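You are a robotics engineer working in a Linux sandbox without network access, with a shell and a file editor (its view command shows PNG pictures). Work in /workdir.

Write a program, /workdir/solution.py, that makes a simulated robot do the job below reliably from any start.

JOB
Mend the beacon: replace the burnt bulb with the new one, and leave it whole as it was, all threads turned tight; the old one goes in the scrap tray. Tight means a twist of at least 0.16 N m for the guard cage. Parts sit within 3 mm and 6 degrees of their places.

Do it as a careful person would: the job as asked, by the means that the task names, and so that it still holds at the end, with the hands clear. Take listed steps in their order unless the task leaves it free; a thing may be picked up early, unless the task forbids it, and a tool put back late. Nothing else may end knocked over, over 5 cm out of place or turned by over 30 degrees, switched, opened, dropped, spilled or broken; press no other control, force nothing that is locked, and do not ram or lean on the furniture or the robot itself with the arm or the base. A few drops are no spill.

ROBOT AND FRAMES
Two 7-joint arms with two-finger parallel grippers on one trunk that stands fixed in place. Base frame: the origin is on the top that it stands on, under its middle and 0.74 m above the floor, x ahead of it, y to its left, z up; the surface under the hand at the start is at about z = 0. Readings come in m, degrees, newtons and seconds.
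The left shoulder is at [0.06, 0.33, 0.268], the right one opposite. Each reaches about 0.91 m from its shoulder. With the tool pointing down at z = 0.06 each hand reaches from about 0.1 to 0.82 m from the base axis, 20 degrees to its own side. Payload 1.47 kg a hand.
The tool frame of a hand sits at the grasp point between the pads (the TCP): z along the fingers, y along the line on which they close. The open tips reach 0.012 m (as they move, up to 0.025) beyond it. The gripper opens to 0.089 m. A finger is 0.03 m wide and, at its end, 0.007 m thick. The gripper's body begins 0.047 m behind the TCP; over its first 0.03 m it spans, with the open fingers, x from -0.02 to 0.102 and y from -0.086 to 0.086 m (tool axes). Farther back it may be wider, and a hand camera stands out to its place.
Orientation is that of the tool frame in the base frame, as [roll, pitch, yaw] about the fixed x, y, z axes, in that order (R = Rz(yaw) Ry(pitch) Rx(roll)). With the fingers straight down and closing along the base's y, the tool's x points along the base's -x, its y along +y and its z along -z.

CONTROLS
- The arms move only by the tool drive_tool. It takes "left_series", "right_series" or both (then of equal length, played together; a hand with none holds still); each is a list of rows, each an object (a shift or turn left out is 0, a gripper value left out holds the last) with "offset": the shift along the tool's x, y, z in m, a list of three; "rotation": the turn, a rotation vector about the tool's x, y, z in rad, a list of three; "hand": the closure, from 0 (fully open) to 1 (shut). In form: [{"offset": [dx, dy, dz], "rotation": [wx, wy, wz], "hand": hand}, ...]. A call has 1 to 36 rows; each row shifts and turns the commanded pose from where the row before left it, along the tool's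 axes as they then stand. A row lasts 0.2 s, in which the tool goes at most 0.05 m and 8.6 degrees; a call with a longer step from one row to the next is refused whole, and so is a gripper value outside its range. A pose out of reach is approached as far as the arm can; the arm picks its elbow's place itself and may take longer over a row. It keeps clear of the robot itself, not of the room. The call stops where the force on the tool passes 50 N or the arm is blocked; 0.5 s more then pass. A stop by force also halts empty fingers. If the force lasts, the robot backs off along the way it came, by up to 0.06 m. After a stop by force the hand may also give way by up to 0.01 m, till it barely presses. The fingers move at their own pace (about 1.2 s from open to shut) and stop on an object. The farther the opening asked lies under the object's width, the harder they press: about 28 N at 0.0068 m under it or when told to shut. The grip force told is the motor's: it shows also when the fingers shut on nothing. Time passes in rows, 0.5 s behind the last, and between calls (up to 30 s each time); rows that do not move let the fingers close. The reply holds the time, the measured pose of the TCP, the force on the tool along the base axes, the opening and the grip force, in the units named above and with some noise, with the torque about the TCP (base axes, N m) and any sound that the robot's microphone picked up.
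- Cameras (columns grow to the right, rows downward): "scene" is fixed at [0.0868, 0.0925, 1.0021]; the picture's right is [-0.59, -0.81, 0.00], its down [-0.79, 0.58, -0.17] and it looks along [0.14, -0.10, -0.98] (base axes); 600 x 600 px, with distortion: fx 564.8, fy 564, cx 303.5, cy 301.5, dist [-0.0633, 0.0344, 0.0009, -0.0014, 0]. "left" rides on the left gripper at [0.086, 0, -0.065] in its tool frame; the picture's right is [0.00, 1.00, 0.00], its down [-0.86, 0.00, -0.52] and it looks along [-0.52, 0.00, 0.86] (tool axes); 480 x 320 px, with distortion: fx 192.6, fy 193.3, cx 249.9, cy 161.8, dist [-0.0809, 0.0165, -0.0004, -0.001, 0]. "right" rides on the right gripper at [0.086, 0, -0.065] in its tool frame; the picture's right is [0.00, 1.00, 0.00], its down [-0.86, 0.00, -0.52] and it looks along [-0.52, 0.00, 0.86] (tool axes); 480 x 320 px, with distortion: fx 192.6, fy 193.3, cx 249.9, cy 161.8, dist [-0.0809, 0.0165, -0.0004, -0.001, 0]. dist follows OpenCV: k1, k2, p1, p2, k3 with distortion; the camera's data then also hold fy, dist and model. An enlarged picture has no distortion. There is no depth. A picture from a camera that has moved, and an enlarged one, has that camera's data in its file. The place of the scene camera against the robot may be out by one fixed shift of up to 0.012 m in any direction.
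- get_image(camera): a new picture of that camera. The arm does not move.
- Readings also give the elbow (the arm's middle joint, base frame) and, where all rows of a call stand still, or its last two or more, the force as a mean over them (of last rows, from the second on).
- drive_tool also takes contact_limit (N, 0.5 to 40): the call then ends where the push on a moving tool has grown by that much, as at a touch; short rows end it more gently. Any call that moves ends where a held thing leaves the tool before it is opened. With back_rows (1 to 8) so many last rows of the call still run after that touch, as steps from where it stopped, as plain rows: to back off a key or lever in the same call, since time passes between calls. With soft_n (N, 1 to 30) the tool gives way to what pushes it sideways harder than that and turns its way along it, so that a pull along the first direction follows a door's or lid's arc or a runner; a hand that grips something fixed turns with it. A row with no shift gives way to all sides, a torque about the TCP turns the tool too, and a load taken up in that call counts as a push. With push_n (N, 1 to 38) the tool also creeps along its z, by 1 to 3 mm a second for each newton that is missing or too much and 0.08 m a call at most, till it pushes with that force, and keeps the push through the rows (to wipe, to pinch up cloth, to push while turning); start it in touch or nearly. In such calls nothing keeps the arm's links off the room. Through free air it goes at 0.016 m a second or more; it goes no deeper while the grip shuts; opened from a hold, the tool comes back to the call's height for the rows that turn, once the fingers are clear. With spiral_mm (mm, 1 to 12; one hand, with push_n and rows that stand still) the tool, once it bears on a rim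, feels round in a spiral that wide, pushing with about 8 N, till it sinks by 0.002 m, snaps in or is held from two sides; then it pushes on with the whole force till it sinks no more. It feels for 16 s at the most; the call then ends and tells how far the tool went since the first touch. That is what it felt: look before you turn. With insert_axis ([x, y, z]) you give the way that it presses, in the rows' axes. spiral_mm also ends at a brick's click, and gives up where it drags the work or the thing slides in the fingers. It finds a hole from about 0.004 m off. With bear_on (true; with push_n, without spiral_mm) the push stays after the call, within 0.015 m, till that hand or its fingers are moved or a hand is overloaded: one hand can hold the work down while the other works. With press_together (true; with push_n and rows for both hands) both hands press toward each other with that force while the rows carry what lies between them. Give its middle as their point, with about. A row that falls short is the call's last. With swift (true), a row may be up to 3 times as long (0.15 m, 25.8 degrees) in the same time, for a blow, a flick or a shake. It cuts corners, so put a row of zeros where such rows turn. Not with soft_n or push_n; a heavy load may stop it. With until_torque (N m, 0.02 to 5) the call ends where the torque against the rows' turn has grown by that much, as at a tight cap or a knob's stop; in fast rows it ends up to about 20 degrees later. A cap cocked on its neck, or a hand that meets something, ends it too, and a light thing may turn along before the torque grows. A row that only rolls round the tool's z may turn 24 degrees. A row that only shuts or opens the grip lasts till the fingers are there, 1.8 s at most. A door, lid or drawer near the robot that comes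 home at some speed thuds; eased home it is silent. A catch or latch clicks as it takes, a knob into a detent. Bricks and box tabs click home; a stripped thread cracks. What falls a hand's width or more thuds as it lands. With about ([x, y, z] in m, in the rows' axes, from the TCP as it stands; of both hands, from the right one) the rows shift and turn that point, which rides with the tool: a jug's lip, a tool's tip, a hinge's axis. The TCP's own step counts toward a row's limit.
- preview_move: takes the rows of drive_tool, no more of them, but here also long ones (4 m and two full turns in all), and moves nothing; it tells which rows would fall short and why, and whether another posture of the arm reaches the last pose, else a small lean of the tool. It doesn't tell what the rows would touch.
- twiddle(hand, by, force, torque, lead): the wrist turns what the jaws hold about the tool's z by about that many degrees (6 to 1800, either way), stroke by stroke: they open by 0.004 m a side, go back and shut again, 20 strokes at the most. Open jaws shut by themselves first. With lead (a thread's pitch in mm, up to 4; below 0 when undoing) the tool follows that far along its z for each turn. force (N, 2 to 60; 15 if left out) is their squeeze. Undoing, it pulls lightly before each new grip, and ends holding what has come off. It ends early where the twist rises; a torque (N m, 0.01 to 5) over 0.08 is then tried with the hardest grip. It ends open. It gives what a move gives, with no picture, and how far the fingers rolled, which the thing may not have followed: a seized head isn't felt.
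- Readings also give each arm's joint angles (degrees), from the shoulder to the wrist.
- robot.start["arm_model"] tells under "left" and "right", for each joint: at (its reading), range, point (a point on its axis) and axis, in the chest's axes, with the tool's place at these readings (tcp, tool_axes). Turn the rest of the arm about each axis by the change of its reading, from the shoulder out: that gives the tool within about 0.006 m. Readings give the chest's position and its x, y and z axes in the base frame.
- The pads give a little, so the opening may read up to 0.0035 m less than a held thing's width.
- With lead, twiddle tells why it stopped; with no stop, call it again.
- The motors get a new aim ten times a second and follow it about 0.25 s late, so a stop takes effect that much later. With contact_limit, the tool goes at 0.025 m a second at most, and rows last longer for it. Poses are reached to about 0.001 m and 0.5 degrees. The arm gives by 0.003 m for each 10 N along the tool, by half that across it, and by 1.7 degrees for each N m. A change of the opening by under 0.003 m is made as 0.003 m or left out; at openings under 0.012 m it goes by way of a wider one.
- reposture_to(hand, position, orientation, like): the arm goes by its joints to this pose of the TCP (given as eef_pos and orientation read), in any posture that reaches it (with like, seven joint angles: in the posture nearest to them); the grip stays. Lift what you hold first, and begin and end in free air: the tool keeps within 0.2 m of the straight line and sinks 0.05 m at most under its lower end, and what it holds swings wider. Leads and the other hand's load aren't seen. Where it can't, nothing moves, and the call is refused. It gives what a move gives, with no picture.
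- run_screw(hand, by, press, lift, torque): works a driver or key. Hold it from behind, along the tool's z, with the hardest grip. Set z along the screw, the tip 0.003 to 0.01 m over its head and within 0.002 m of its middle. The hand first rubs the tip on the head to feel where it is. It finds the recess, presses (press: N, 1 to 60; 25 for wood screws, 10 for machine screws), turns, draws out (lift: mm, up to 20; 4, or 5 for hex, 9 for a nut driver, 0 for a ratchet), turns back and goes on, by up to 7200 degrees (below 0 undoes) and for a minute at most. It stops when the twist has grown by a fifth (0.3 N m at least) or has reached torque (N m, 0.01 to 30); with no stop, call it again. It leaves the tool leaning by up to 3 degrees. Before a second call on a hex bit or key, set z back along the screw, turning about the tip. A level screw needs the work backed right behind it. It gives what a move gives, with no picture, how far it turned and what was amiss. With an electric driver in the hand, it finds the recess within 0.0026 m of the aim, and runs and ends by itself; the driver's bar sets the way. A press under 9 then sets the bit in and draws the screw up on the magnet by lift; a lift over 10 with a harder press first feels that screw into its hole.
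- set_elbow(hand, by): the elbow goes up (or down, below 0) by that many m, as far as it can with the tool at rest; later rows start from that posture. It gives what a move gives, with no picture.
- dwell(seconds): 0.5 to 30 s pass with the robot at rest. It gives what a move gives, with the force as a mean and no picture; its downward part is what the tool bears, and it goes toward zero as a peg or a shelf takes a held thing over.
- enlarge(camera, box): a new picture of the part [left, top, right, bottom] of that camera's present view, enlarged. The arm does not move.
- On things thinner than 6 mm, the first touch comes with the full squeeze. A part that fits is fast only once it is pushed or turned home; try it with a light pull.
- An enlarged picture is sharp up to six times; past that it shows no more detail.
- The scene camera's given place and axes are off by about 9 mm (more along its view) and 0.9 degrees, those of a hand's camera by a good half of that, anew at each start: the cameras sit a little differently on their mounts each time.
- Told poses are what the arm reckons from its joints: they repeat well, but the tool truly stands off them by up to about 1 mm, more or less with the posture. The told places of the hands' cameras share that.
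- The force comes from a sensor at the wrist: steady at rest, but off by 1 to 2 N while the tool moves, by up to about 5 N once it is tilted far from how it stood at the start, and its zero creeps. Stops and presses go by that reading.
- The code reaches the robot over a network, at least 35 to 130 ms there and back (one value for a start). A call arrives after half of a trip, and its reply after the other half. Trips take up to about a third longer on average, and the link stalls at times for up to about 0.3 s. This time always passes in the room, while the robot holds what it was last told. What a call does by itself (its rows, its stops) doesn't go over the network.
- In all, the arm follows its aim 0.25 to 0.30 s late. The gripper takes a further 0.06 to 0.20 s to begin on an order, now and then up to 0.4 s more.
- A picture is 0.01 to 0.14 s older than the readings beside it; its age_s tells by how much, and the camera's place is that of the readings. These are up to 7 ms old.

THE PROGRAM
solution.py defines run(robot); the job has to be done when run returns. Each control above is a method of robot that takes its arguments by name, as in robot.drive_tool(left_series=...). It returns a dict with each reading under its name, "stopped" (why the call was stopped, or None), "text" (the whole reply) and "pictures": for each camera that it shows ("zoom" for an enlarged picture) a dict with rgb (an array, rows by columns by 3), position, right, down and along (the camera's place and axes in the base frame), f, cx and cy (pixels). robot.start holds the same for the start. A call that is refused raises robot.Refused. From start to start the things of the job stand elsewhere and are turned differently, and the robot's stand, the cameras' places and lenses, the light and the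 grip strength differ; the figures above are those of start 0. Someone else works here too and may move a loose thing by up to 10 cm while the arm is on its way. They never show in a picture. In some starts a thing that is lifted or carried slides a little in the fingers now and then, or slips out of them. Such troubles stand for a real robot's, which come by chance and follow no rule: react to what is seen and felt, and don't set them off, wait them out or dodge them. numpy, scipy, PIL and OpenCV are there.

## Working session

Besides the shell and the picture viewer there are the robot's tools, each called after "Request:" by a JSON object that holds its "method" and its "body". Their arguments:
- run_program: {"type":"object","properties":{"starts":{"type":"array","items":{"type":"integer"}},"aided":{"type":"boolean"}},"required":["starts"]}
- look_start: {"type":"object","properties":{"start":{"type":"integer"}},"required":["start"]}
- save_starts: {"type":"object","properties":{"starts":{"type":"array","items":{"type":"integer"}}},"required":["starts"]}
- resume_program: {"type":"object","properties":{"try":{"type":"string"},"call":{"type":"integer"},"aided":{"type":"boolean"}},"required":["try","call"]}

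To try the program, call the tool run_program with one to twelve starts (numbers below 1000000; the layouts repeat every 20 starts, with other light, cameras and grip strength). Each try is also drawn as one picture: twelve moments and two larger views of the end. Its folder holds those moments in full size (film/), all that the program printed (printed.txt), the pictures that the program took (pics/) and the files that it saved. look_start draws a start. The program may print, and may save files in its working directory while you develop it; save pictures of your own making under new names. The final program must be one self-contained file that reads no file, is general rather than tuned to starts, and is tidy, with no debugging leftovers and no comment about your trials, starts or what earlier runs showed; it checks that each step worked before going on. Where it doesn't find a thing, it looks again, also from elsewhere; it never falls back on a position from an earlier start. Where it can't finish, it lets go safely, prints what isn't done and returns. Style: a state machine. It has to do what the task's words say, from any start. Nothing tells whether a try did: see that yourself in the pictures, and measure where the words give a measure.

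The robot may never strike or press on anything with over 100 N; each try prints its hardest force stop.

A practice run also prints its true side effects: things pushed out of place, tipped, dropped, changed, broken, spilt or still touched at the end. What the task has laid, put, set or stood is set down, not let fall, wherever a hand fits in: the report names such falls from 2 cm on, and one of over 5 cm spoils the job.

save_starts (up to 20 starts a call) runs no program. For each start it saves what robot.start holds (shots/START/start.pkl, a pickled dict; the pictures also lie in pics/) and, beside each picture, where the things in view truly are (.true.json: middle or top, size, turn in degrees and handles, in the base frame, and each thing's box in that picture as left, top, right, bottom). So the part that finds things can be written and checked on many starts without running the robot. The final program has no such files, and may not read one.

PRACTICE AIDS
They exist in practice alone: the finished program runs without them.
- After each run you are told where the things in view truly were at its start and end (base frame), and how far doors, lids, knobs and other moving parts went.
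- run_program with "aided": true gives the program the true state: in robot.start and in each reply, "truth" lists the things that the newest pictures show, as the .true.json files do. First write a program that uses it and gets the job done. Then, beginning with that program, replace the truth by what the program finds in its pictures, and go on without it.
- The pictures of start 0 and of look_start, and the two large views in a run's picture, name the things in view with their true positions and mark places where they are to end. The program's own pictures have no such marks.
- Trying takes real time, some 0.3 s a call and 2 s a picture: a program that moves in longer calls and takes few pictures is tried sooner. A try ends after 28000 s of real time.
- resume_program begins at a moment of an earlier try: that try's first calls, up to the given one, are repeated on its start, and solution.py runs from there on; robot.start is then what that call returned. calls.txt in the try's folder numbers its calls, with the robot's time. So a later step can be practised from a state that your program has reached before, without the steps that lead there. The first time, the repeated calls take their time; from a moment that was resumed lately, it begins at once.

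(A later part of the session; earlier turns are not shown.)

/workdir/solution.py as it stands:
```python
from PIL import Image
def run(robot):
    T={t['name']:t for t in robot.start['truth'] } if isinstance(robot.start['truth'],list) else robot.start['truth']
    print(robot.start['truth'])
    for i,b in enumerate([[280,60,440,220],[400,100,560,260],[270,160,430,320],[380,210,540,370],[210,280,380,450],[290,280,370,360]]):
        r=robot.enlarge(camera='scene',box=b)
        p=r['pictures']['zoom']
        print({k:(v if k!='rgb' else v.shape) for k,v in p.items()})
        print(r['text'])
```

Request:
{"method": "run_program", "body": {"starts": [5], "aided": true}}

```text
start 5: the program ran to its end; ended at 0 s after 6 calls; force stops 0; side effects: none; picture: runs/003_start5/film.png
truly, at the start (base frame, m): bulb middle [0.46, 0.185, 0.029], turned -139.0 degrees; beacon dome middle [0.34, 0.15, 0.095], turned -90.0 degrees; guard cage middle [0.34, 0.15, 0.106], turned -90.0 degrees; scrap tray top [0.35, -0.08, 0.004], turned -90.0 degrees; scrap tray middle [0.35, -0.08, 0.015], turned -90.0 degrees; leaflet middle [0.633, 0.18, 0.133], turned -94.0 degrees
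truly, at the end (base frame, m): bulb middle [0.46, 0.185, 0.029], turned -139.0 degrees; beacon dome middle [0.34, 0.15, 0.095], turned -90.0 degrees; guard cage middle [0.34, 0.15, 0.106], turned -90.0 degrees; scrap tray top [0.35, -0.08, 0.004], turned -90.0 degrees; scrap tray middle [0.35, -0.08, 0.015], turned -90.0 degrees; leaflet middle [0.633, 0.18, 0.133], turned -94.0 degrees
_z': [0.0, 0.058]}, {'name': 'beacon dome', 'centre': [0.34, 0.15, 0.095], 'size': [0.051, 0.051, 0.074], 'yaw': -90.0, 'tilt': 0, 'foot_top_z': [0.058, 0.132]}, {'name': 'guard cage', 'centre': [0.34, 0.15, 0.106], 'size': [0.068, 0.068, 0.096], 'yaw': -90.0, 'tilt': 0, 'foot_top_z': [0.058, 0.154]}, {'name': 'scrap tray', 'top': [0.35, -0.08, 0.004], 'size': [0.138, 0.108], 'yaw': -90.0}, {'name': 'scrap tray', 'centre': [0.35, -0.08, 0.015], 'size': [0.15, 0.12, 0.03], 'yaw': -90.0, 'tilt': 0, 'foot_top_z': [0.0, 0.03]}, {'name': 'leaflet', 'centre': [0.633, 0.18, 0.133], 'size': [0.42, 0.193, 0.265], 'yaw': -94.0, 'tilt': 0, 'foot_top_z': [0.0, 0.265]}]
{'position': array([-0.1372, -0.2754,  0.7806]), 'right': array([ 0.6803, -0.7329,  0.    ]), 'down': array([-0.5073, -0.4709, -0.7217]), 'along': array([ 0.5289,  0.491 , -0.6922]), 'f': 2754.3, 'cx': 88.8, 'cy': 901.4, 'age_s': 0.03, 'rgb': (600, 600, 3)}
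3.69 times; it has an f, cx and cy of its own
{'position': array([-0.1372, -0.2754,  0.7806]), 'right': array([ 0.6803, -0.7329,  0.    ]), 'down': array([-0.5073, -0.4709, -0.7217]), 'along': array([ 0.5289,  0.491 , -0.6922]), 'f': 2740.5, 'cx': -355.2, 'cy': 752.1, 'age_s': 0.02, 'rgb': (600, 600, 3)}
3.67 times; it has an f, cx and cy of its own
{'position': array([-0.1372, -0.2754,  0.7806]), 'right': array([ 0.6803, -0.7329,  0.    ]), 'down': array([-0.5073, -0.4709, -0.7217]), 'along': array([ 0.5289,  0.491 , -0.6922]), 'f': 2781.1, 'cx': 125.2, 'cy': 530.9, 'age_s': 0.023, 'rgb': (600, 600, 3)}
3.73 times; it has an f, cx and cy of its own
{'position': array([-0.1372, -0.2754,  0.7806]), 'right': array([ 0.6803, -0.7329,  0.    ]), 'down': array([-0.5073, -0.4709, -0.7217]), 'along': array([ 0.5289,  0.491 , -0.6922]), 'f': 2764.1, 'cx': -283.7, 'cy': 343.4, 'age_s': 0.026, 'rgb': (600, 600, 3)}
3.70 times; it has an f, cx and cy of its own
{'position': array([-0.1372, -0.2754,  0.7806]), 'right': array([ 0.6803, -0.7329,  0.    ]), 'down': array([-0.5073, -0.4709, -0.7217]), 'along': array([ 0.5289,  0.491 , -0.6922]), 'f': 2622.8, 'cx': 329.6, 'cy': 75.7, 'age_s': 0.019, 'rgb': (600, 600, 3)}
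3.52 times; it has an f, cx and cy of its own
{'position': array([-0.1372, -0.2754,  0.7806]), 'right': array([ 0.6803, -0.7329,  0.    ]), 'down': array([-0.5073, -0.4709, -0.7217]), 'along': array([ 0.5289,  0.491 , -0.6922]), 'f': 5582.2, 'cx': 101.2, 'cy': 161.3, 'age_s': 0.042, 'rgb': (600, 600, 3)}
7.48 times; it has an f, cx and cy of its own
```

```bash
cd /workdir && ls -R runs/003_start5 | head -60; cat runs/003_start5/calls.txt; python3 -c "
from PIL import Image; import numpy as np, glob
f=sorted(glob.glob('runs/003_start5/pics/*zoom*.png')); print(f)
ims=[np.array(Image.open(x).convert('RGB')) for x in f]
Image.fromarray(np.vstack([np.hstack(ims[:3]),np.hstack(ims[3:6])])).save('my/z.png')
"
```

```text
runs/003_start5:
calls.txt
film
film.png
pics
printed.txt
solution.py

runs/003_start5/film:
00_0s.png
01_0s.png
02_0s.png
03_0s.png
04_0s.png
05_0s.png
06_0s.png
07_0s.png
08_0s.png
09_0s.png
10_0s.png
11_0s.png

runs/003_start5/pics:
000_left.json
000_left.png
000_right.json
000_right.png
000_scene.json
000_scene.png
001_zoom.json
001_zoom.png
002_zoom.json
002_zoom.png
003_zoom.json
003_zoom.png
004_zoom.json
004_zoom.png
005_zoom.json
005_zoom.png
006_zoom.json
006_zoom.png
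1 0.1 s enlarge
2 0.1 s enlarge
3 0.2 s enlarge
4 0.3 s enlarge
5 0.3 s enlarge
6 0.4 s enlarge
['runs/003_start5/pics/001_zoom.png', 'runs/003_start5/pics/002_zoom.png', 'runs/003_start5/pics/003_zoom.png', 'runs/003_start5/pics/004_zoom.png', 'runs/003_start5/pics/005_zoom.png', 'runs/003_start5/pics/006_zoom.png']
```

View /workdir/my/z.png

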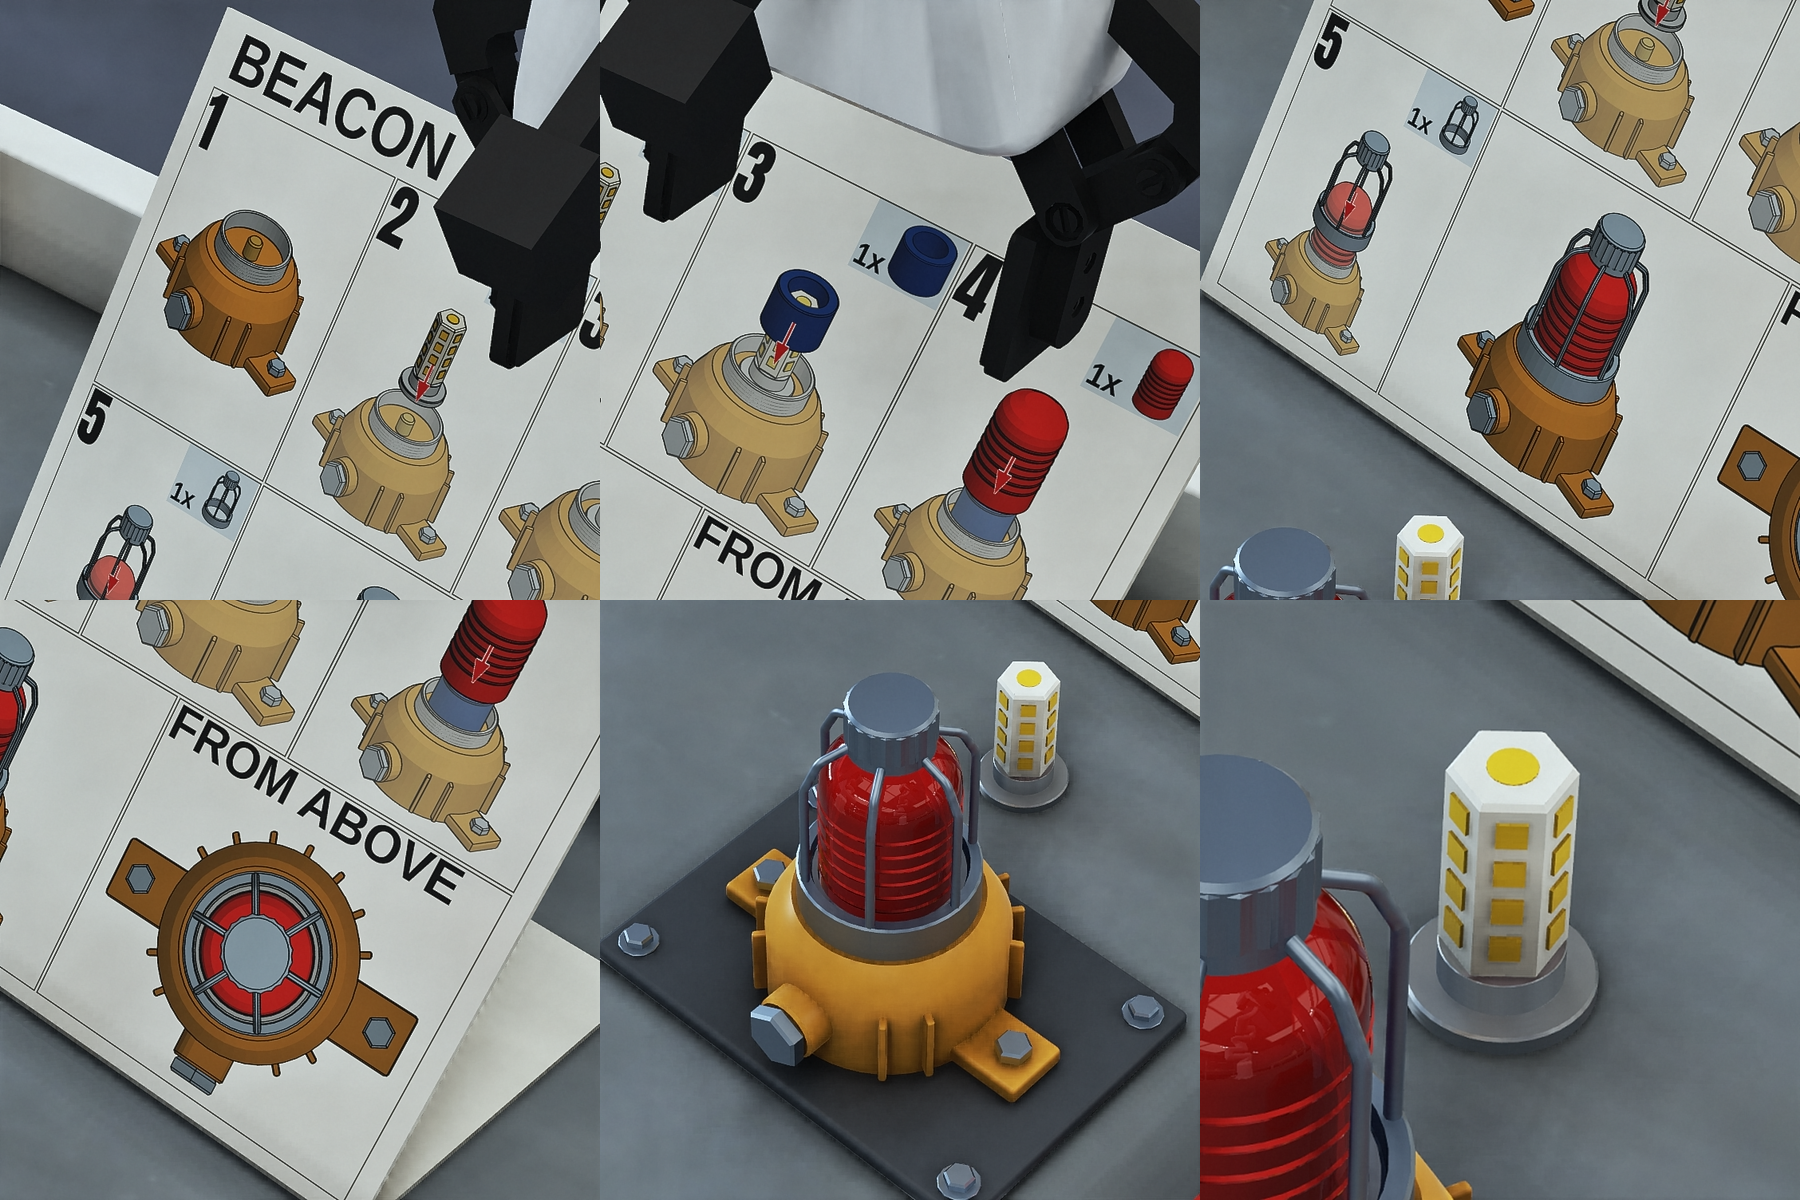

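```bash
mkdir -p /workdir/dev && cd /workdir/dev && cat > xlib.py <<'EOF'
import numpy as np, time, pickle
from scipy.spatial.transform import Rotation as Rot
np.set_printoptions(precision=4, suppress=True, linewidth=200)
def down(yaw=0.0, tilt=0.0):
    """fingers down; yaw 0: camera on the -x side. tilt>0: camera looks more downward"""
    return Rot.from_euler('z', yaw, degrees=True).as_matrix() @ np.diag([-1., 1, -1]) @ Rot.from_euler('y', tilt, degrees=True).as_matrix()
class X:
    def __init__(s, robot):
        s.r = robot; s.last = robot.start; s.n=0; s.shots=[]
    def call(s, name, quiet=False, **kw):
        r = getattr(s.r, name)(**kw); s.n+=1
        if 'left_eef_pos' in r: s.last = r
        return r
    def pose(s, h):
        return np.array(s.last[h+'_eef_pos']), Rot.from_euler('xyz', s.last[h+'_orientation'], degrees=True).as_matrix()
    def show(s, h, tag=''):
        r=s.last
        extra=[l for l in r['text'].split('\n') if not l.startswith(('left_','right_','chest','t:','truth'))]
        print(f"[{s.n}] {tag} t={r['t']} p={r[h+'_eef_pos']} o={r[h+'_orientation']} F={r[h+'_wrist_force']} T={r[h+'_wrist_torque']} w={r[h+'_gripper_width']} g={r[h+'_grip_force']} j7={r[h+'_joint angles'][6]} stop={r['stopped']} {extra}")
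    def rows(s, h, p, R=None, step=0.035, ang=7.0, hand=None):
        p0, R0 = s.pose(h)
        R = R0 if R is None else R
        rv = Rot.from_matrix(R0.T @ R).as_rotvec()
        n = int(max(1, np.ceil(np.linalg.norm(p - p0) / step), np.ceil(np.degrees(np.linalg.norm(rv)) / ang)))
        out = []
        for i in range(n):
            Ri = R0 @ Rot.from_rotvec(rv * i / n).as_matrix()
            row = {'offset': (Ri.T @ (p - p0) / n).tolist(), 'rotation': (rv / n).tolist()}
            if hand is not None: row['hand']=hand
            out.append(row)
        return out
    def move(s, h, p, R=None, step=0.035, ang=7.0, hand=None, tag='move', still=0, **kw):
        p=np.array(p,float)
        rows = s.rows(h, p, R, step, ang, hand)+[{}]*still
        while rows:
            r = s.call('drive_tool', **{h+'_series': rows[:36]}, **kw); rows=rows[36:]
            if r['stopped']: break
        s.show(h, tag+str(p))
        return r
    def grip(s, h, v):
        r = s.call('drive_tool', **{h+'_series': [{'hand': v}]}); s.show(h,'grip'); return r
    def zoom(s, cam, P, half, tag=''):
        """enlarge round the point P"""
        pic = s.cam(cam)
        d = np.array(P) - pic['position']; z = d @ pic['along']
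        u = pic['cx'] + pic['f'] * (d @ pic['right']) / z; v = pic['cy'] + pic['f'] * (d @ pic['down']) / z
        k = pic['f']*half/z
        H,W = (600,600) if cam=='scene' else (320,480)
        kx = k if cam=='scene' else 1.5*k
        box=[int(max(0,u-kx)),int(max(0,v-k)),int(min(W,u+kx)),int(min(H,v+k))]
        r = s.call('enlarge', camera=cam, box=box)
        s.keep(r,tag)
        return r
    def keep(s,r,tag):
        s.shots.append(dict(tag=tag,pics={k:dict(v) for k,v in r['pictures'].items()},truth=r.get('truth'),state={k:v for k,v in s.last.items() if k not in('pictures','text')}))
    def img(s,cam,tag=''):
        r=s.call('get_image',camera=cam); s.keep(r,tag); return r
    def save(s):
        pickle.dump(s.shots,open('shots.pkl','wb'))
    def cam(s, cam):
        if cam=='scene': return s.r.start['pictures']['scene']
        p,R = s.pose(cam)
        return dict(position=p+R@[0.086,0,-0.065], right=R@[0,1,0], down=R@[-0.856,0,-0.517], along=R@[-0.517,0,0.856], f=192.6,cx=245,cy=160)
    def truth(s, r=None):
        r = r or s.last
        return {t['name']: t for t in r.get('truth',[]) if 'centre' in t}
EOF
cat > e1.py <<'EOF'
def run(robot):
    x=X(robot); T=x.truth(); h='left'
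    c=np.array(T['guard cage']['centre'][:2])
    r=x.move('right',[0.30,-0.36,0.35],down(0))
    print(r.keys(), r['pictures'].keys()); print(r['text'])
    r=x.move(h,[*c,0.25],down(0))
    print(r[h+'_joint angles'])
    x.img(h,'above'); x.zoom(h,[*c,0.12],0.06,'above')
    x.move(h,[*c,0.20],down(0))
    x.move(h,[*c,0.20],down(0))
    x.img(h,'above'); x.zoom(h,[*c,0.12],0.06,'above')
    # right hand looks from the side
    Rs=Rot.from_euler('z',90,degrees=True).as_matrix()@down(0,-45)
    r=x.move('right',[c[0],c[1]-0.16,0.10],Rs)
    print(r['right_joint angles'])
    x.img('right','side'); x.zoom('right',[*c,0.13],0.09,'side')
    for v in (0.3,0.5,0.7,1.0,0.4):
        x.grip(h,v); x.zoom('right',[*c,0.2],0.06,'fingers')
    x.save()
EOF
cat > mk.sh <<'EOF'
#!/bin/bash
cd /workdir/dev; cat xlib.py "$@" > ../solution.py
EOF
chmod +x mk.sh; ./mk.sh e1.py
cat > sheet.py <<'EOF'
import sys,glob,numpy as np
from PIL import Image, ImageDraw
def sheet(files,out,cols=3,w=600):
    ims=[]
    for f in files:
        im=Image.open(f).convert('RGB') if isinstance(f,str) else Image.fromarray(f)
        im=im.resize((w,int(im.height*w/im.width)),Image.LANCZOS)
        if isinstance(f,str): ImageDraw.Draw(im).text((3,3),f.split('/')[-1],fill=(0,255,0))
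        ims.append(im)
    rows=[ims[i:i+cols] for i in range(0,len(ims),cols)]
    H=sum(max(i.height for i in r) for r in rows)
    M=Image.new('RGB',(w*cols,H)); y=0
    for r in rows:
        for k,i in enumerate(r): M.paste(i,(k*w,y))
        y+=max(i.height for i in r)
    M.save(out)
if __name__=='__main__':
    d=sys.argv[1]; cols=int(sys.argv[2]) if len(sys.argv)>2 else 3; w=int(sys.argv[3]) if len(sys.argv)>3 else 600
    f=[x for x in sorted(glob.glob(d+'/pics/*.png')) if '/000_' not in x]
    if len(sys.argv)>4: f=eval('f['+sys.argv[4]+']')
    sheet(f,'/workdir/my/z.png',cols,w)
EOF
```

```text
(no output)
```

Request:
{"method": "run_program", "body": {"starts": [0], "aided": true}}

```text
start 0: the program ran to its end; ended at 16 s after 21 calls; force stops 0; side effects: none; picture: runs/004_start0/film.png
truly, at the start (base frame, m): bulb middle [0.176, 0.198, 0.029], turned 89.0 degrees; beacon dome middle [0.29, 0.05, 0.095], turned -90.0 degrees; guard cage middle [0.29, 0.05, 0.106], turned -90.0 degrees; scrap tray top [0.3, -0.18, 0.004], turned -90.0 degrees; scrap tray middle [0.3, -0.18, 0.015], turned -90.0 degrees; leaflet middle [0.611, 0.071, 0.133], turned -78.0 degrees
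truly, at the end (base frame, m): bulb middle [0.176, 0.198, 0.029], turned 89.0 degrees; beacon dome middle [0.29, 0.05, 0.095], turned -90.0 degrees; guard cage middle [0.29, 0.05, 0.106], turned -90.0 degrees; scrap tray top [0.3, -0.18, 0.004], turned -90.0 degrees; scrap tray middle [0.3, -0.18, 0.015], turned -90.0 degrees; leaflet middle [0.611, 0.071, 0.133], turned -78.0 degrees
: 0.0888
right_grip_force: 0.0
right_joint angles: [42.7, -55.8, -26.6, 133.1, -21.9, 98.9, -156.7]
right_elbow: [-0.0829, -0.494, 0.471]
right joints allow a turn about the tool's z of: [360.0, -90.0]
chest position: [0.0, -0.0, 0.268]
chest axes: [[1.0, 0.0, 0.0], [0.0, 1.0, 0.0], [0.0, 0.0, 1.0]]
[2] move[0.29 0.05 0.25] t=4.6 p=[0.2896, 0.0504, 0.2492] o=[179.9, 0.1, -180.0] F=[0.3, 0.1, 0.2] T=[-0.01, 0.04, 0.0] w=0.0888 g=0.1 j7=-117.2 stop=None ["left joints allow a turn about the tool's z of: [110.0, -310.0]"]
[85.9, -25.5, -30.7, 134.5, -13.8, 68.5, -117.2]
[5] move[0.29 0.05 0.2 ] t=5.7 p=[0.2902, 0.05, 0.2006] o=[179.9, 0.0, -180.0] F=[0.2, 0.2, -0.1] T=[-0.03, 0.02, 0.0] w=0.0888 g=0.0 j7=-117.9 stop=None ["left joints allow a turn about the tool's z of: [100.0, -310.0]"]
[6] move[0.29 0.05 0.2 ] t=6.5 p=[0.2903, 0.05, 0.1996] o=[180.0, 0.1, -180.0] F=[0.1, 0.2, 0.1] T=[-0.03, 0.01, 0.0] w=0.0888 g=0.2 j7=-117.9 stop=None ["left joints allow a turn about the tool's z of: [100.0, -310.0]"]
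[9] move[ 0.29 -0.11  0.1 ] t=9.6 p=[0.2924, -0.1806, 0.1726] o=[171.0, 32.4, -120.4] F=[-0.1, 0.9, 0.2] T=[-0.13, -0.01, -0.02] w=0.0888 g=0.1 j7=-175.4 stop=None ['right hand out of reach, approached as far as the arm can: row 11 (row 11: joint 2, 7 at its end (1 is at the shoulder); short by 0.007 m and 2.0 degrees)', "right joints allow a turn about the tool's z of: [360.0, 0.0]"]
[76.3, -115.6, -70.9, 170.1, -70.0, 85.4, -175.4]
[12] grip t=10.9 p=[0.2902, 0.0499, 0.1997] o=[180.0, 0.1, -180.0] F=[-0.1, 0.0, 0.0] T=[0.01, -0.01, 0.0] w=0.0621 g=0.1 j7=-117.9 stop=None ["left joints allow a turn about the tool's z of: [100.0, -310.0]"]
[14] grip t=12.2 p=[0.2902, 0.0499, 0.1997] o=[180.0, 0.1, -180.0] F=[0.1, 0.1, 0.3] T=[-0.02, 0.01, 0.0] w=0.0449 g=0.1 j7=-117.9 stop=None ["left joints allow a turn about the tool's z of: [100.0, -310.0]"]
[16] grip t=13.4 p=[0.2902, 0.0499, 0.1997] o=[180.0, 0.1, -180.0] F=[0.2, 0.1, 0.1] T=[-0.02, 0.03, 0.0] w=0.0269 g=0.0 j7=-117.9 stop=None ["left joints allow a turn about the tool's z of: [100.0, -310.0]"]
[18] grip t=14.7 p=[0.2902, 0.0499, 0.1996] o=[180.0, 0.1, -180.0] F=[0.1, 0.4, -0.1] T=[-0.05, 0.0, 0.0] w=0.0 g=22.2 j7=-117.9 stop=None ["left joints allow a turn about the tool's z of: [100.0, -310.0]"]
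[20] grip t=16.4 p=[0.2902, 0.0499, 0.1996] o=[180.0, 0.1, -180.0] F=[-0.1, 0.4, 0.2] T=[-0.05, -0.02, 0.0] w=0.0536 g=0.1 j7=-117.9 stop=None ["left joints allow a turn about the tool's z of: [100.0, -310.0]"]
```

```bash
cd /workdir && head -c 2500 runs/004_start0/printed.txt; python3 dev/sheet.py runs/004_start0 3 600 :9
```

```text
[1] move[ 0.3  -0.36  0.35] t=2.3 p=[0.2991, -0.3606, 0.3493] o=[179.8, 0.1, -180.0] F=[0.0, 0.5, 0.1] T=[-0.07, 0.02, 0.0] w=0.0888 g=0.0 j7=-156.7 stop=None ["right joints allow a turn about the tool's z of: [360.0, -90.0]"]
dict_keys(['stopped', 'text', 't', 'left_eef_pos', 'left_orientation', 'left_wrist_force', 'left_wrist_torque', 'left_gripper_width', 'left_grip_force', 'left_joint angles', 'left_elbow', 'right_eef_pos', 'right_orientation', 'right_wrist_force', 'right_wrist_torque', 'right_gripper_width', 'right_grip_force', 'right_joint angles', 'right_elbow', "right joints allow a turn about the tool's z of", 'chest position', 'chest axes', 'truth', 'pictures']) dict_keys([])
t: 2.3
left_eef_pos: [0.3894, 0.25, 0.4074]
left_orientation: [180.0, 0.1, -180.0]
left_wrist_force: [0.0, -0.1, 0.2]
left_wrist_torque: [0.02, 0.0, 0.0]
left_gripper_width: 0.0888
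left_grip_force: 0.1
left_joint angles: [77.4, -37.8, -39.9, 109.8, -23.6, 100.0, -140.5]
left_elbow: [0.061, 0.481, 0.5242]
right_eef_pos: [0.2991, -0.3606, 0.3493]
right_orientation: [179.8, 0.1, -180.0]
right_wrist_force: [0.0, 0.5, 0.1]
right_wrist_torque: [-0.07, 0.02, 0.0]
right_gripper_width: 0.0888
right_grip_force: 0.0
right_joint angles: [42.7, -55.8, -26.6, 133.1, -21.9, 98.9, -156.7]
right_elbow: [-0.0829, -0.494, 0.471]
right joints allow a turn about the tool's z of: [360.0, -90.0]
chest position: [0.0, -0.0, 0.268]
chest axes: [[1.0, 0.0, 0.0], [0.0, 1.0, 0.0], [0.0, 0.0, 1.0]]
[2] move[0.29 0.05 0.25] t=4.6 p=[0.2896, 0.0504, 0.2492] o=[179.9, 0.1, -180.0] F=[0.3, 0.1, 0.2] T=[-0.01, 0.04, 0.0] w=0.0888 g=0.1 j7=-117.2 stop=None ["left joints allow a turn about the tool's z of: [110.0, -310.0]"]
[85.9, -25.5, -30.7, 134.5, -13.8, 68.5, -117.2]
[5] move[0.29 0.05 0.2 ] t=5.7 p=[0.2902, 0.05, 0.2006] o=[179.9, 0.0, -180.0] F=[0.2, 0.2, -0.1] T=[-0.03, 0.02, 0.0] w=0.0888 g=0.0 j7=-117.9 stop=None ["left joints allow a turn about the tool's z of: [100.0, -310.0]"]
[6] move[0.29 0.05 0.2 ] t=6.5 p=[0.2903, 0.05, 0.1996] o=[180.0, 0.1, -180.0] F=[0.1, 0.2, 0.1] T=[-0.03, 0.01, 0.0] w=0.0888 g=0.2 j7=-117.9 stop=None ["left joints allow a turn about the tool's z of: [100.0, -310.0]"]
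[9] move[ 0.29 -0.11  0.1 ] t=9.6 p=[0.2924, -0.1806, 0.1726] o=[171.0, 32.4, -120.4] F=[-0.1, 0.9, 0.2] T=[-0.13, -0.01, -0.02] w=0.0888 g=0.1 j7=-175.4 stop=None ['right hand out of reach, approached as far as the arm can: row 11 (row 11: joint 2, 7 at its end (1 is at the shoulder); short by 0.007 m and 2
```

View /workdir/my/z.png

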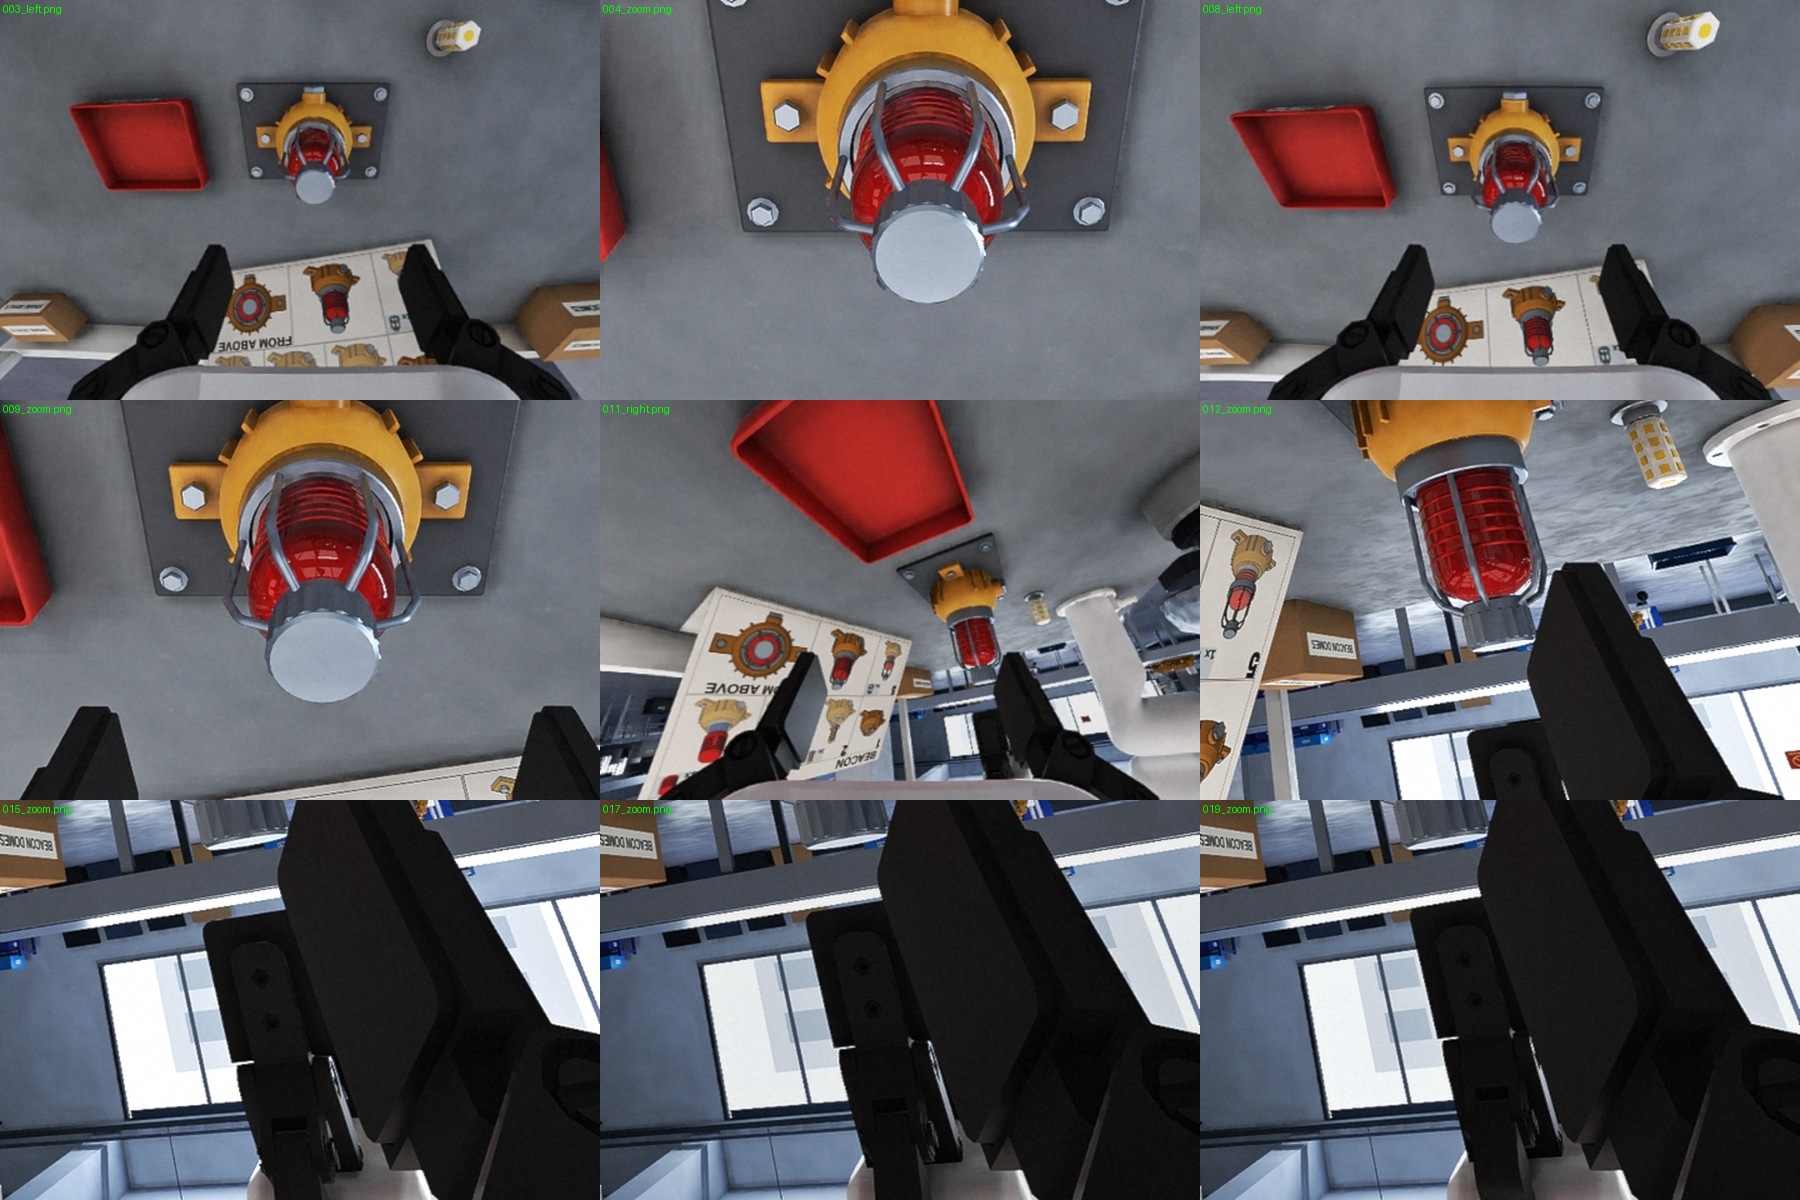

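```bash
cd /workdir/dev && cat > e2.py <<'EOF'
def run(robot):
    x=X(robot); T=x.truth(); h='left'
    c=np.array(T['guard cage']['centre'][:2])
    r=x.move('right',[0.30,-0.36,0.35],down(0))
    r=x.move(h,[*c,0.22],down(0),hand=0.4)
    x.move(h,[*c,0.166],down(0),contact_limit=8)
    x.move(h,[*c,0.166],down(0))
    x.grip(h,0.75)
    x.zoom(h,[*c,0.13],0.06,'grip')
    for i in range(8):
        r=x.call('twiddle',hand=h,by=-180,force=30,lead=-3); x.show(h,'tw')
        r=x.call('get_image',camera='scene'); print({k:(v['centre'],v['yaw'],v['tilt']) for k,v in x.truth(r).items() if k not in('leaflet','scrap tray')})
        if x.last[h+'_grip_force']>5: break
    x.zoom(h,[*c,0.13],0.06,'grip')
    x.save()
EOF
./mk.sh e2.py
```

```text
(no output)
```

Request:
{"method": "run_program", "body": {"starts": [0], "aided": true}}

```text
start 0: the program ran to its end; ended at 157 s after 21 calls; force stops 0; side effects: bn guard is still touched; picture: runs/005_start0/film.png
truly, at the start (base frame, m): bulb middle [0.176, 0.198, 0.029], turned 89.0 degrees; beacon dome middle [0.29, 0.05, 0.095], turned -90.0 degrees; guard cage middle [0.29, 0.05, 0.106], turned -90.0 degrees; scrap tray top [0.3, -0.18, 0.004], turned -90.0 degrees; scrap tray middle [0.3, -0.18, 0.015], turned -90.0 degrees; leaflet middle [0.611, 0.071, 0.133], turned -78.0 degrees
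truly, at the end (base frame, m): beacon dome middle [0.29, 0.05, 0.095], turned -90.0 degrees; guard cage middle [0.289, 0.049, 0.118], turned 61.0 degrees; scrap tray top [0.3, -0.18, 0.004], turned -90.0 degrees; scrap tray middle [0.3, -0.18, 0.015], turned -90.0 degrees; leaflet middle [0.611, 0.071, 0.133], turned -78.0 degrees
[0.2901, 0.05, 0.1668] o=[-179.6, -0.3, 180.0] F=[-0.2, -0.2, 0.5] T=[-0.02, -0.01, 0.0] w=0.032 g=25.8 j7=-118.8 stop=None ["left joints allow a turn about the tool's z of: [90.0, -310.0]"]
[7] tw t=28.6 p=[0.2899, 0.0499, 0.1677] o=[179.9, 0.0, -0.5] F=[0.3, 0.1, -0.1] T=[-0.01, 0.04, 0.01] w=0.0481 g=0.0 j7=51.2 stop=None ['fingers rolled: -180.0', 'strokes: 3']
{'bulb': ([0.176, 0.198, 0.029], 89.0, 0), 'beacon dome': ([0.29, 0.05, 0.095], -90.0, 0), 'guard cage': ([0.29, 0.05, 0.107], 90.0, 0)}
[9] tw t=52.1 p=[0.2904, 0.0499, 0.169] o=[-180.0, -0.2, -0.4] F=[-0.1, 0.2, 0.2] T=[-0.03, -0.02, 0.01] w=0.0481 g=0.0 j7=49.0 stop=None ['fingers rolled: -180.0', 'strokes: 3']
{'bulb': ([0.176, 0.198, 0.029], 89.0, 0), 'beacon dome': ([0.29, 0.05, 0.095], -90.0, 0), 'guard cage': ([0.29, 0.05, 0.108], -90.0, 0)}
[11] tw t=75.8 p=[0.29, 0.0499, 0.17] o=[-179.9, -0.1, -0.3] F=[0.3, 0.3, 0.6] T=[-0.04, 0.04, 0.0] w=0.0481 g=0.0 j7=47.5 stop=None ['fingers rolled: -180.0', 'strokes: 3']
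{'bulb': ([0.176, 0.198, 0.029], 89.0, 0), 'beacon dome': ([0.29, 0.05, 0.095], -90.0, 0), 'guard cage': ([0.29, 0.05, 0.109], 90.0, 0)}
[13] tw t=99.8 p=[0.2897, 0.0496, 0.171] o=[-179.7, -0.4, -0.2] F=[0.0, 0.5, 0.5] T=[-0.09, -0.01, -0.01] w=0.0481 g=0.1 j7=40.8 stop=None ['fingers rolled: -180.0', 'strokes: 3']
{'bulb': ([0.176, 0.198, 0.029], 89.0, 0), 'beacon dome': ([0.29, 0.05, 0.095], -90.0, 0), 'guard cage': ([0.29, 0.05, 0.11], -90.0, 0)}
[15] tw t=123.7 p=[0.2896, 0.0496, 0.1723] o=[-179.4, -0.3, 0.1] F=[0.0, 0.4, 0.6] T=[-0.06, -0.02, 0.0] w=0.0481 g=0.0 j7=41.1 stop=None ['fingers rolled: -180.0', 'strokes: 3']
{'bulb': ([0.176, 0.198, 0.029], 89.0, 0), 'beacon dome': ([0.29, 0.05, 0.095], -90.0, 0), 'guard cage': ([0.29, 0.05, 0.111], 91.0, 0)}
[17] tw t=148.2 p=[0.2893, 0.0496, 0.1743] o=[-179.0, -0.9, 0.1] F=[0.3, 0.2, 0.7] T=[-0.03, 0.03, 0.0] w=0.0481 g=0.0 j7=41.5 stop=None ['fingers rolled: -180.0', 'strokes: 3']
{'bulb': ([0.176, 0.198, 0.029], 89.0, 0), 'beacon dome': ([0.29, 0.05, 0.095], -90.0, 0), 'guard cage': ([0.29, 0.05, 0.112], -89.0, 0)}
[19] tw t=157.3 p=[0.2878, 0.0476, 0.1798] o=[178.6, 0.3, 150.2] F=[0.4, 0.4, -1.1] T=[-0.05, 0.06, -0.01] w=0.032 g=27.9 j7=172.1 stop=it has come off its thread and is still held ['fingers rolled: -150.0', 'strokes: 2', 'stopped: it has come off its thread and is still held']
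{'bulb': ([0.176, 0.198, 0.029], 89.0, 0), 'beacon dome': ([0.29, 0.05, 0.095], -90.0, 0), 'guard cage': ([0.289, 0.049, 0.118], 61.0, 2)}
```

```bash
cd /workdir && cat $(ls -d runs/* | tail -1)/printed.txt | sed 's/"left joints allow[^"]*"//'
```

```text
[1] move[ 0.3  -0.36  0.35] t=2.4 p=[0.2994, -0.3603, 0.35] o=[179.9, 0.1, 179.9] F=[0.1, 0.3, 0.1] T=[-0.04, 0.03, 0.0] w=0.0888 g=0.0 j7=-156.6 stop=None ["right joints allow a turn about the tool's z of: [360.0, -90.0]"]
[2] move[0.29 0.05 0.22] t=4.8 p=[0.2891, 0.0503, 0.2199] o=[179.8, 0.1, -180.0] F=[-0.1, -0.1, 0.3] T=[0.02, -0.02, 0.01] w=0.0529 g=0.1 j7=-117.0 stop=None []
[3] move[0.29  0.05  0.166] t=7.5 p=[0.2901, 0.0499, 0.1658] o=[179.9, 0.0, -180.0] F=[0.0, 0.2, 0.1] T=[-0.03, -0.01, 0.0] w=0.0529 g=0.0 j7=-118.4 stop=None []
[4] move[0.29  0.05  0.166] t=8.3 p=[0.2902, 0.05, 0.1659] o=[-179.6, -0.3, 180.0] F=[-0.1, 0.1, 0.4] T=[-0.02, -0.02, 0.01] w=0.0529 g=0.1 j7=-118.9 stop=None []
[5] grip t=9.7 p=[0.2901, 0.05, 0.1668] o=[-179.6, -0.3, 180.0] F=[-0.2, -0.2, 0.5] T=[-0.02, -0.01, 0.0] w=0.032 g=25.8 j7=-118.8 stop=None []
[7] tw t=28.6 p=[0.2899, 0.0499, 0.1677] o=[179.9, 0.0, -0.5] F=[0.3, 0.1, -0.1] T=[-0.01, 0.04, 0.01] w=0.0481 g=0.0 j7=51.2 stop=None ['fingers rolled: -180.0', 'strokes: 3']
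{'bulb': ([0.176, 0.198, 0.029], 89.0, 0), 'beacon dome': ([0.29, 0.05, 0.095], -90.0, 0), 'guard cage': ([0.29, 0.05, 0.107], 90.0, 0)}
[9] tw t=52.1 p=[0.2904, 0.0499, 0.169] o=[-180.0, -0.2, -0.4] F=[-0.1, 0.2, 0.2] T=[-0.03, -0.02, 0.01] w=0.0481 g=0.0 j7=49.0 stop=None ['fingers rolled: -180.0', 'strokes: 3']
{'bulb': ([0.176, 0.198, 0.029], 89.0, 0), 'beacon dome': ([0.29, 0.05, 0.095], -90.0, 0), 'guard cage': ([0.29, 0.05, 0.108], -90.0, 0)}
[11] tw t=75.8 p=[0.29, 0.0499, 0.17] o=[-179.9, -0.1, -0.3] F=[0.3, 0.3, 0.6] T=[-0.04, 0.04, 0.0] w=0.0481 g=0.0 j7=47.5 stop=None ['fingers rolled: -180.0', 'strokes: 3']
{'bulb': ([0.176, 0.198, 0.029], 89.0, 0), 'beacon dome': ([0.29, 0.05, 0.095], -90.0, 0), 'guard cage': ([0.29, 0.05, 0.109], 90.0, 0)}
[13] tw t=99.8 p=[0.2897, 0.0496, 0.171] o=[-179.7, -0.4, -0.2] F=[0.0, 0.5, 0.5] T=[-0.09, -0.01, -0.01] w=0.0481 g=0.1 j7=40.8 stop=None ['fingers rolled: -180.0', 'strokes: 3']
{'bulb': ([0.176, 0.198, 0.029], 89.0, 0), 'beacon dome': ([0.29, 0.05, 0.095], -90.0, 0), 'guard cage': ([0.29, 0.05, 0.11], -90.0, 0)}
[15] tw t=123.7 p=[0.2896, 0.0496, 0.1723] o=[-179.4, -0.3, 0.1] F=[0.0, 0.4, 0.6] T=[-0.06, -0.02, 0.0] w=0.0481 g=0.0 j7=41.1 stop=None ['fingers rolled: -180.0', 'strokes: 3']
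{'bulb': ([0.176, 0.198, 0.029], 89.0, 0), 'beacon dome': ([0.29, 0.05, 0.095], -90.0, 0), 'guard cage': ([0.29, 0.05, 0.111], 91.0, 0)}
[17] tw t=148.2 p=[0.2893, 0.0496, 0.1743] o=[-179.0, -0.9, 0.1] F=[0.3, 0.2, 0.7] T=[-0.03, 0.03, 0.0] w=0.0481 g=0.0 j7=41.5 stop=None ['fingers rolled: -180.0', 'strokes: 3']
{'bulb': ([0.176, 0.198, 0.029], 89.0, 0), 'beacon dome': ([0.29, 0.05, 0.095], -90.0, 0), 'guard cage': ([0.29, 0.05, 0.112], -89.0, 0)}
[19] tw t=157.3 p=[0.2878, 0.0476, 0.1798] o=[178.6, 0.3, 150.2] F=[0.4, 0.4, -1.1] T=[-0.05, 0.06, -0.01] w=0.032 g=27.9 j7=172.1 stop=it has come off its thread and is still held ['fingers rolled: -150.0', 'strokes: 2', 'stopped: it has come off its thread and is still held']
{'bulb': ([0.176, 0.198, 0.029], 89.0, 0), 'beacon dome': ([0.29, 0.05, 0.095], -90.0, 0), 'guard cage': ([0.289, 0.049, 0.118], 61.0, 2)}
```

```bash
cd /workdir/dev && sed -i "s/'chest','t:','truth'))/'chest','t:','truth','left joints','right joints'))/" xlib.py && cat >> xlib.py <<'EOF'
    def tr(s, cam='scene'):
        r=s.img(cam,'truth'); T=s.truth(r)
        print('   ',{k:(v['centre'],v['yaw'],v['tilt']) for k,v in T.items() if k not in('leaflet','scrap tray')}); return T
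EOF
cat > e3.py <<'EOF'
def run(robot):
    x=X(robot); h='left'
    c=np.array([0.29,0.05])
    x.move(h,[*c,0.185],down(-30),step=0.005)
    x.move(h,[*c,0.26],down(-30),step=0.01,contact_limit=8)
    x.move(h,[*c,0.26],down(0))
    x.tr()
    x.img(h,'held'); x.zoom(h,[*c,0.20],0.06,'held')
    pk=np.array([0.30,0.33])
    x.move(h,[*pk,0.26],down(0))
    x.move(h,[*pk,0.125],down(0))
    x.move(h,[*pk,0.10],down(0),step=0.002,contact_limit=3)
    x.grip(h,0.4)
    x.move(h,[*pk,0.2],down(0))
    x.move(h,[*c,0.2],down(0),hand=0.2)
    x.zoom(h,[*c,0.10],0.06,'dome')
    x.move(h,[*c,0.122],down(0),step=0.02)
    x.grip(h,0.52)
    x.move(h,[*c,0.21],down(0),step=0.005,contact_limit=15)
    x.zoom(h,[*c,0.12],0.08,'dome held')
    pk=np.array([0.39,0.27])
    x.move(h,[*pk,0.21],down(0))
    x.move(h,[*pk,0.08],down(0))
    x.move(h,[*pk,0.055],down(0),step=0.002,contact_limit=3)
    x.grip(h,0.2)
    x.move(h,[*pk,0.2],down(0))
    x.move(h,[*c,0.16],down(0),hand=0.1)
    x.zoom(h,[*c,0.08],0.05,'sleeve')
    T=x.tr(h); print(T)
    x.save()
EOF
./mk.sh e3.py; tail -4 ../runs/005_start0/calls.txt
```

```text
18 148.2 s get_image
19 157.3 s twiddle
20 157.3 s get_image
21 157.4 s enlarge
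```

Request:
{"method": "resume_program", "body": {"try": "runs/005_start0", "call": 19, "aided": true}}

```text
start 0: the program ran to its end; ended at 189 s after 25 calls; force stops 0; side effects: none; picture: runs/006_start0/film.png
truly, at the start (base frame, m): bulb middle [0.176, 0.198, 0.029], turned 89.0 degrees; beacon dome middle [0.29, 0.05, 0.095], turned -90.0 degrees; guard cage middle [0.29, 0.05, 0.106], turned -90.0 degrees; scrap tray top [0.3, -0.18, 0.004], turned -90.0 degrees; scrap tray middle [0.3, -0.18, 0.015], turned -90.0 degrees; leaflet middle [0.611, 0.071, 0.133], turned -78.0 degrees
truly, at the end (base frame, m): bulb middle [0.176, 0.198, 0.029], turned 89.0 degrees; beacon dome middle [0.29, 0.05, 0.095], turned -90.0 degrees; guard cage middle [0.3, 0.331, 0.048], turned 91.0 degrees; scrap tray top [0.3, -0.18, 0.004], turned -90.0 degrees; scrap tray middle [0.3, -0.18, 0.015], turned -90.0 degrees; leaflet middle [0.611, 0.071, 0.133], turned -78.0 degrees
w 1: the arm would meet the robot's body; short by 0.017 m and 0.0 degrees)"]
[15] grip t=176.4 p=[0.2915, 0.0936, 0.1995] o=[180.0, 0.2, 179.8] F=[0.6, 0.3, 0.6] T=[-0.03, 0.07, -0.01] w=0.0432 g=0.0 j7=175.3 stop=None []
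[16] move[0.29 0.05 0.21] t=177.2 p=[0.2915, 0.0936, 0.1995] o=[180.0, 0.2, 179.8] F=[0.5, 0.3, 0.7] T=[-0.04, 0.07, 0.0] w=0.0432 g=0.1 j7=175.3 stop=None ["left hand out of reach, approached as far as the arm can: row 1 (row 1: the arm would meet the robot's body; short by 0.005 m and 0.0 degrees)"]
[18] move[0.39 0.27 0.21] t=179.1 p=[0.39, 0.2707, 0.2102] o=[-179.8, 0.1, 179.8] F=[0.5, 0.0, 0.7] T=[0.0, 0.07, 0.0] w=0.0432 g=0.2 j7=149.6 stop=None []
[19] move[0.39 0.27 0.08] t=180.5 p=[0.3895, 0.2698, 0.079] o=[179.8, -0.4, -179.8] F=[0.4, 0.1, 0.7] T=[-0.01, 0.05, 0.0] w=0.0432 g=0.1 j7=145.3 stop=None []
[20] move[0.39  0.27  0.055] t=183.7 p=[0.3897, 0.2697, 0.0558] o=[-179.9, 0.2, -179.8] F=[0.5, 0.3, 0.7] T=[-0.04, 0.07, 0.01] w=0.0432 g=0.1 j7=143.4 stop=None []
[21] grip t=185.1 p=[0.3897, 0.2697, 0.0558] o=[-179.9, 0.2, -179.8] F=[0.5, 0.4, 0.6] T=[-0.05, 0.07, 0.0] w=0.0713 g=0.1 j7=143.4 stop=None []
[22] move[0.39 0.27 0.2 ] t=186.7 p=[0.39, 0.2705, 0.1997] o=[-179.9, 0.2, 179.8] F=[0.7, 0.2, 0.6] T=[-0.03, 0.09, 0.0] w=0.0713 g=0.1 j7=149.3 stop=None []
[23] move[0.29 0.05 0.16] t=188.7 p=[0.3057, 0.0845, 0.166] o=[179.9, 0.2, 179.8] F=[0.1, 0.6, 0.4] T=[-0.09, 0.02, 0.0] w=0.08 g=0.2 j7=175.4 stop=None ["left hand out of reach, approached as far as the arm can: row 7 (row 7: the arm would meet the robot's body; short by 0.009 m and 0.0 degrees)"]
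    {'bulb': ([0.176, 0.198, 0.029], 89.0, 0), 'beacon dome': ([0.29, 0.05, 0.095], -90.0, 0), 'guard cage': ([0.3, 0.331, 0.048], 91.0, 0)}
{'bulb': {'name': 'bulb', 'centre': [0.176, 0.198, 0.029], 'size': [0.038, 0.038, 0.058], 'yaw': 89.0, 'tilt': 0, 'foot_top_z': [0.0, 0.058]}, 'beacon dome': {'name': 'beacon dome', 'centre': [0.29, 0.05, 0.095], 'size': [0.051, 0.051, 0.074], 'yaw': -90.0, 'tilt': 0, 'foot_top_z': [0.058, 0.132]}, 'guard cage': {'name': 'guard cage', 'centre': [0.3, 0.331, 0.048], 'size': [0.068, 0.068, 0.096], 'yaw': 91.0, 'tilt': 0, 'foot_top_z': [0.0, 0.096]}, 'scrap tray': {'name': 'scrap tray', 'centre': [0.3, -0.18, 0.015], 'size': [0.15, 0.12, 0.03], 'yaw': -90.0, 'tilt': 0, 'foot_top_z': [0.0, 0.03]}, 'leaflet': {'name': 'leaflet', 'centre': [0.611, 0.071, 0.133], 'size': [0.42, 0.193, 0.265], 'yaw': -78.0, 'tilt': 0, 'foot_top_z': [0.0, 0.265]}}
```

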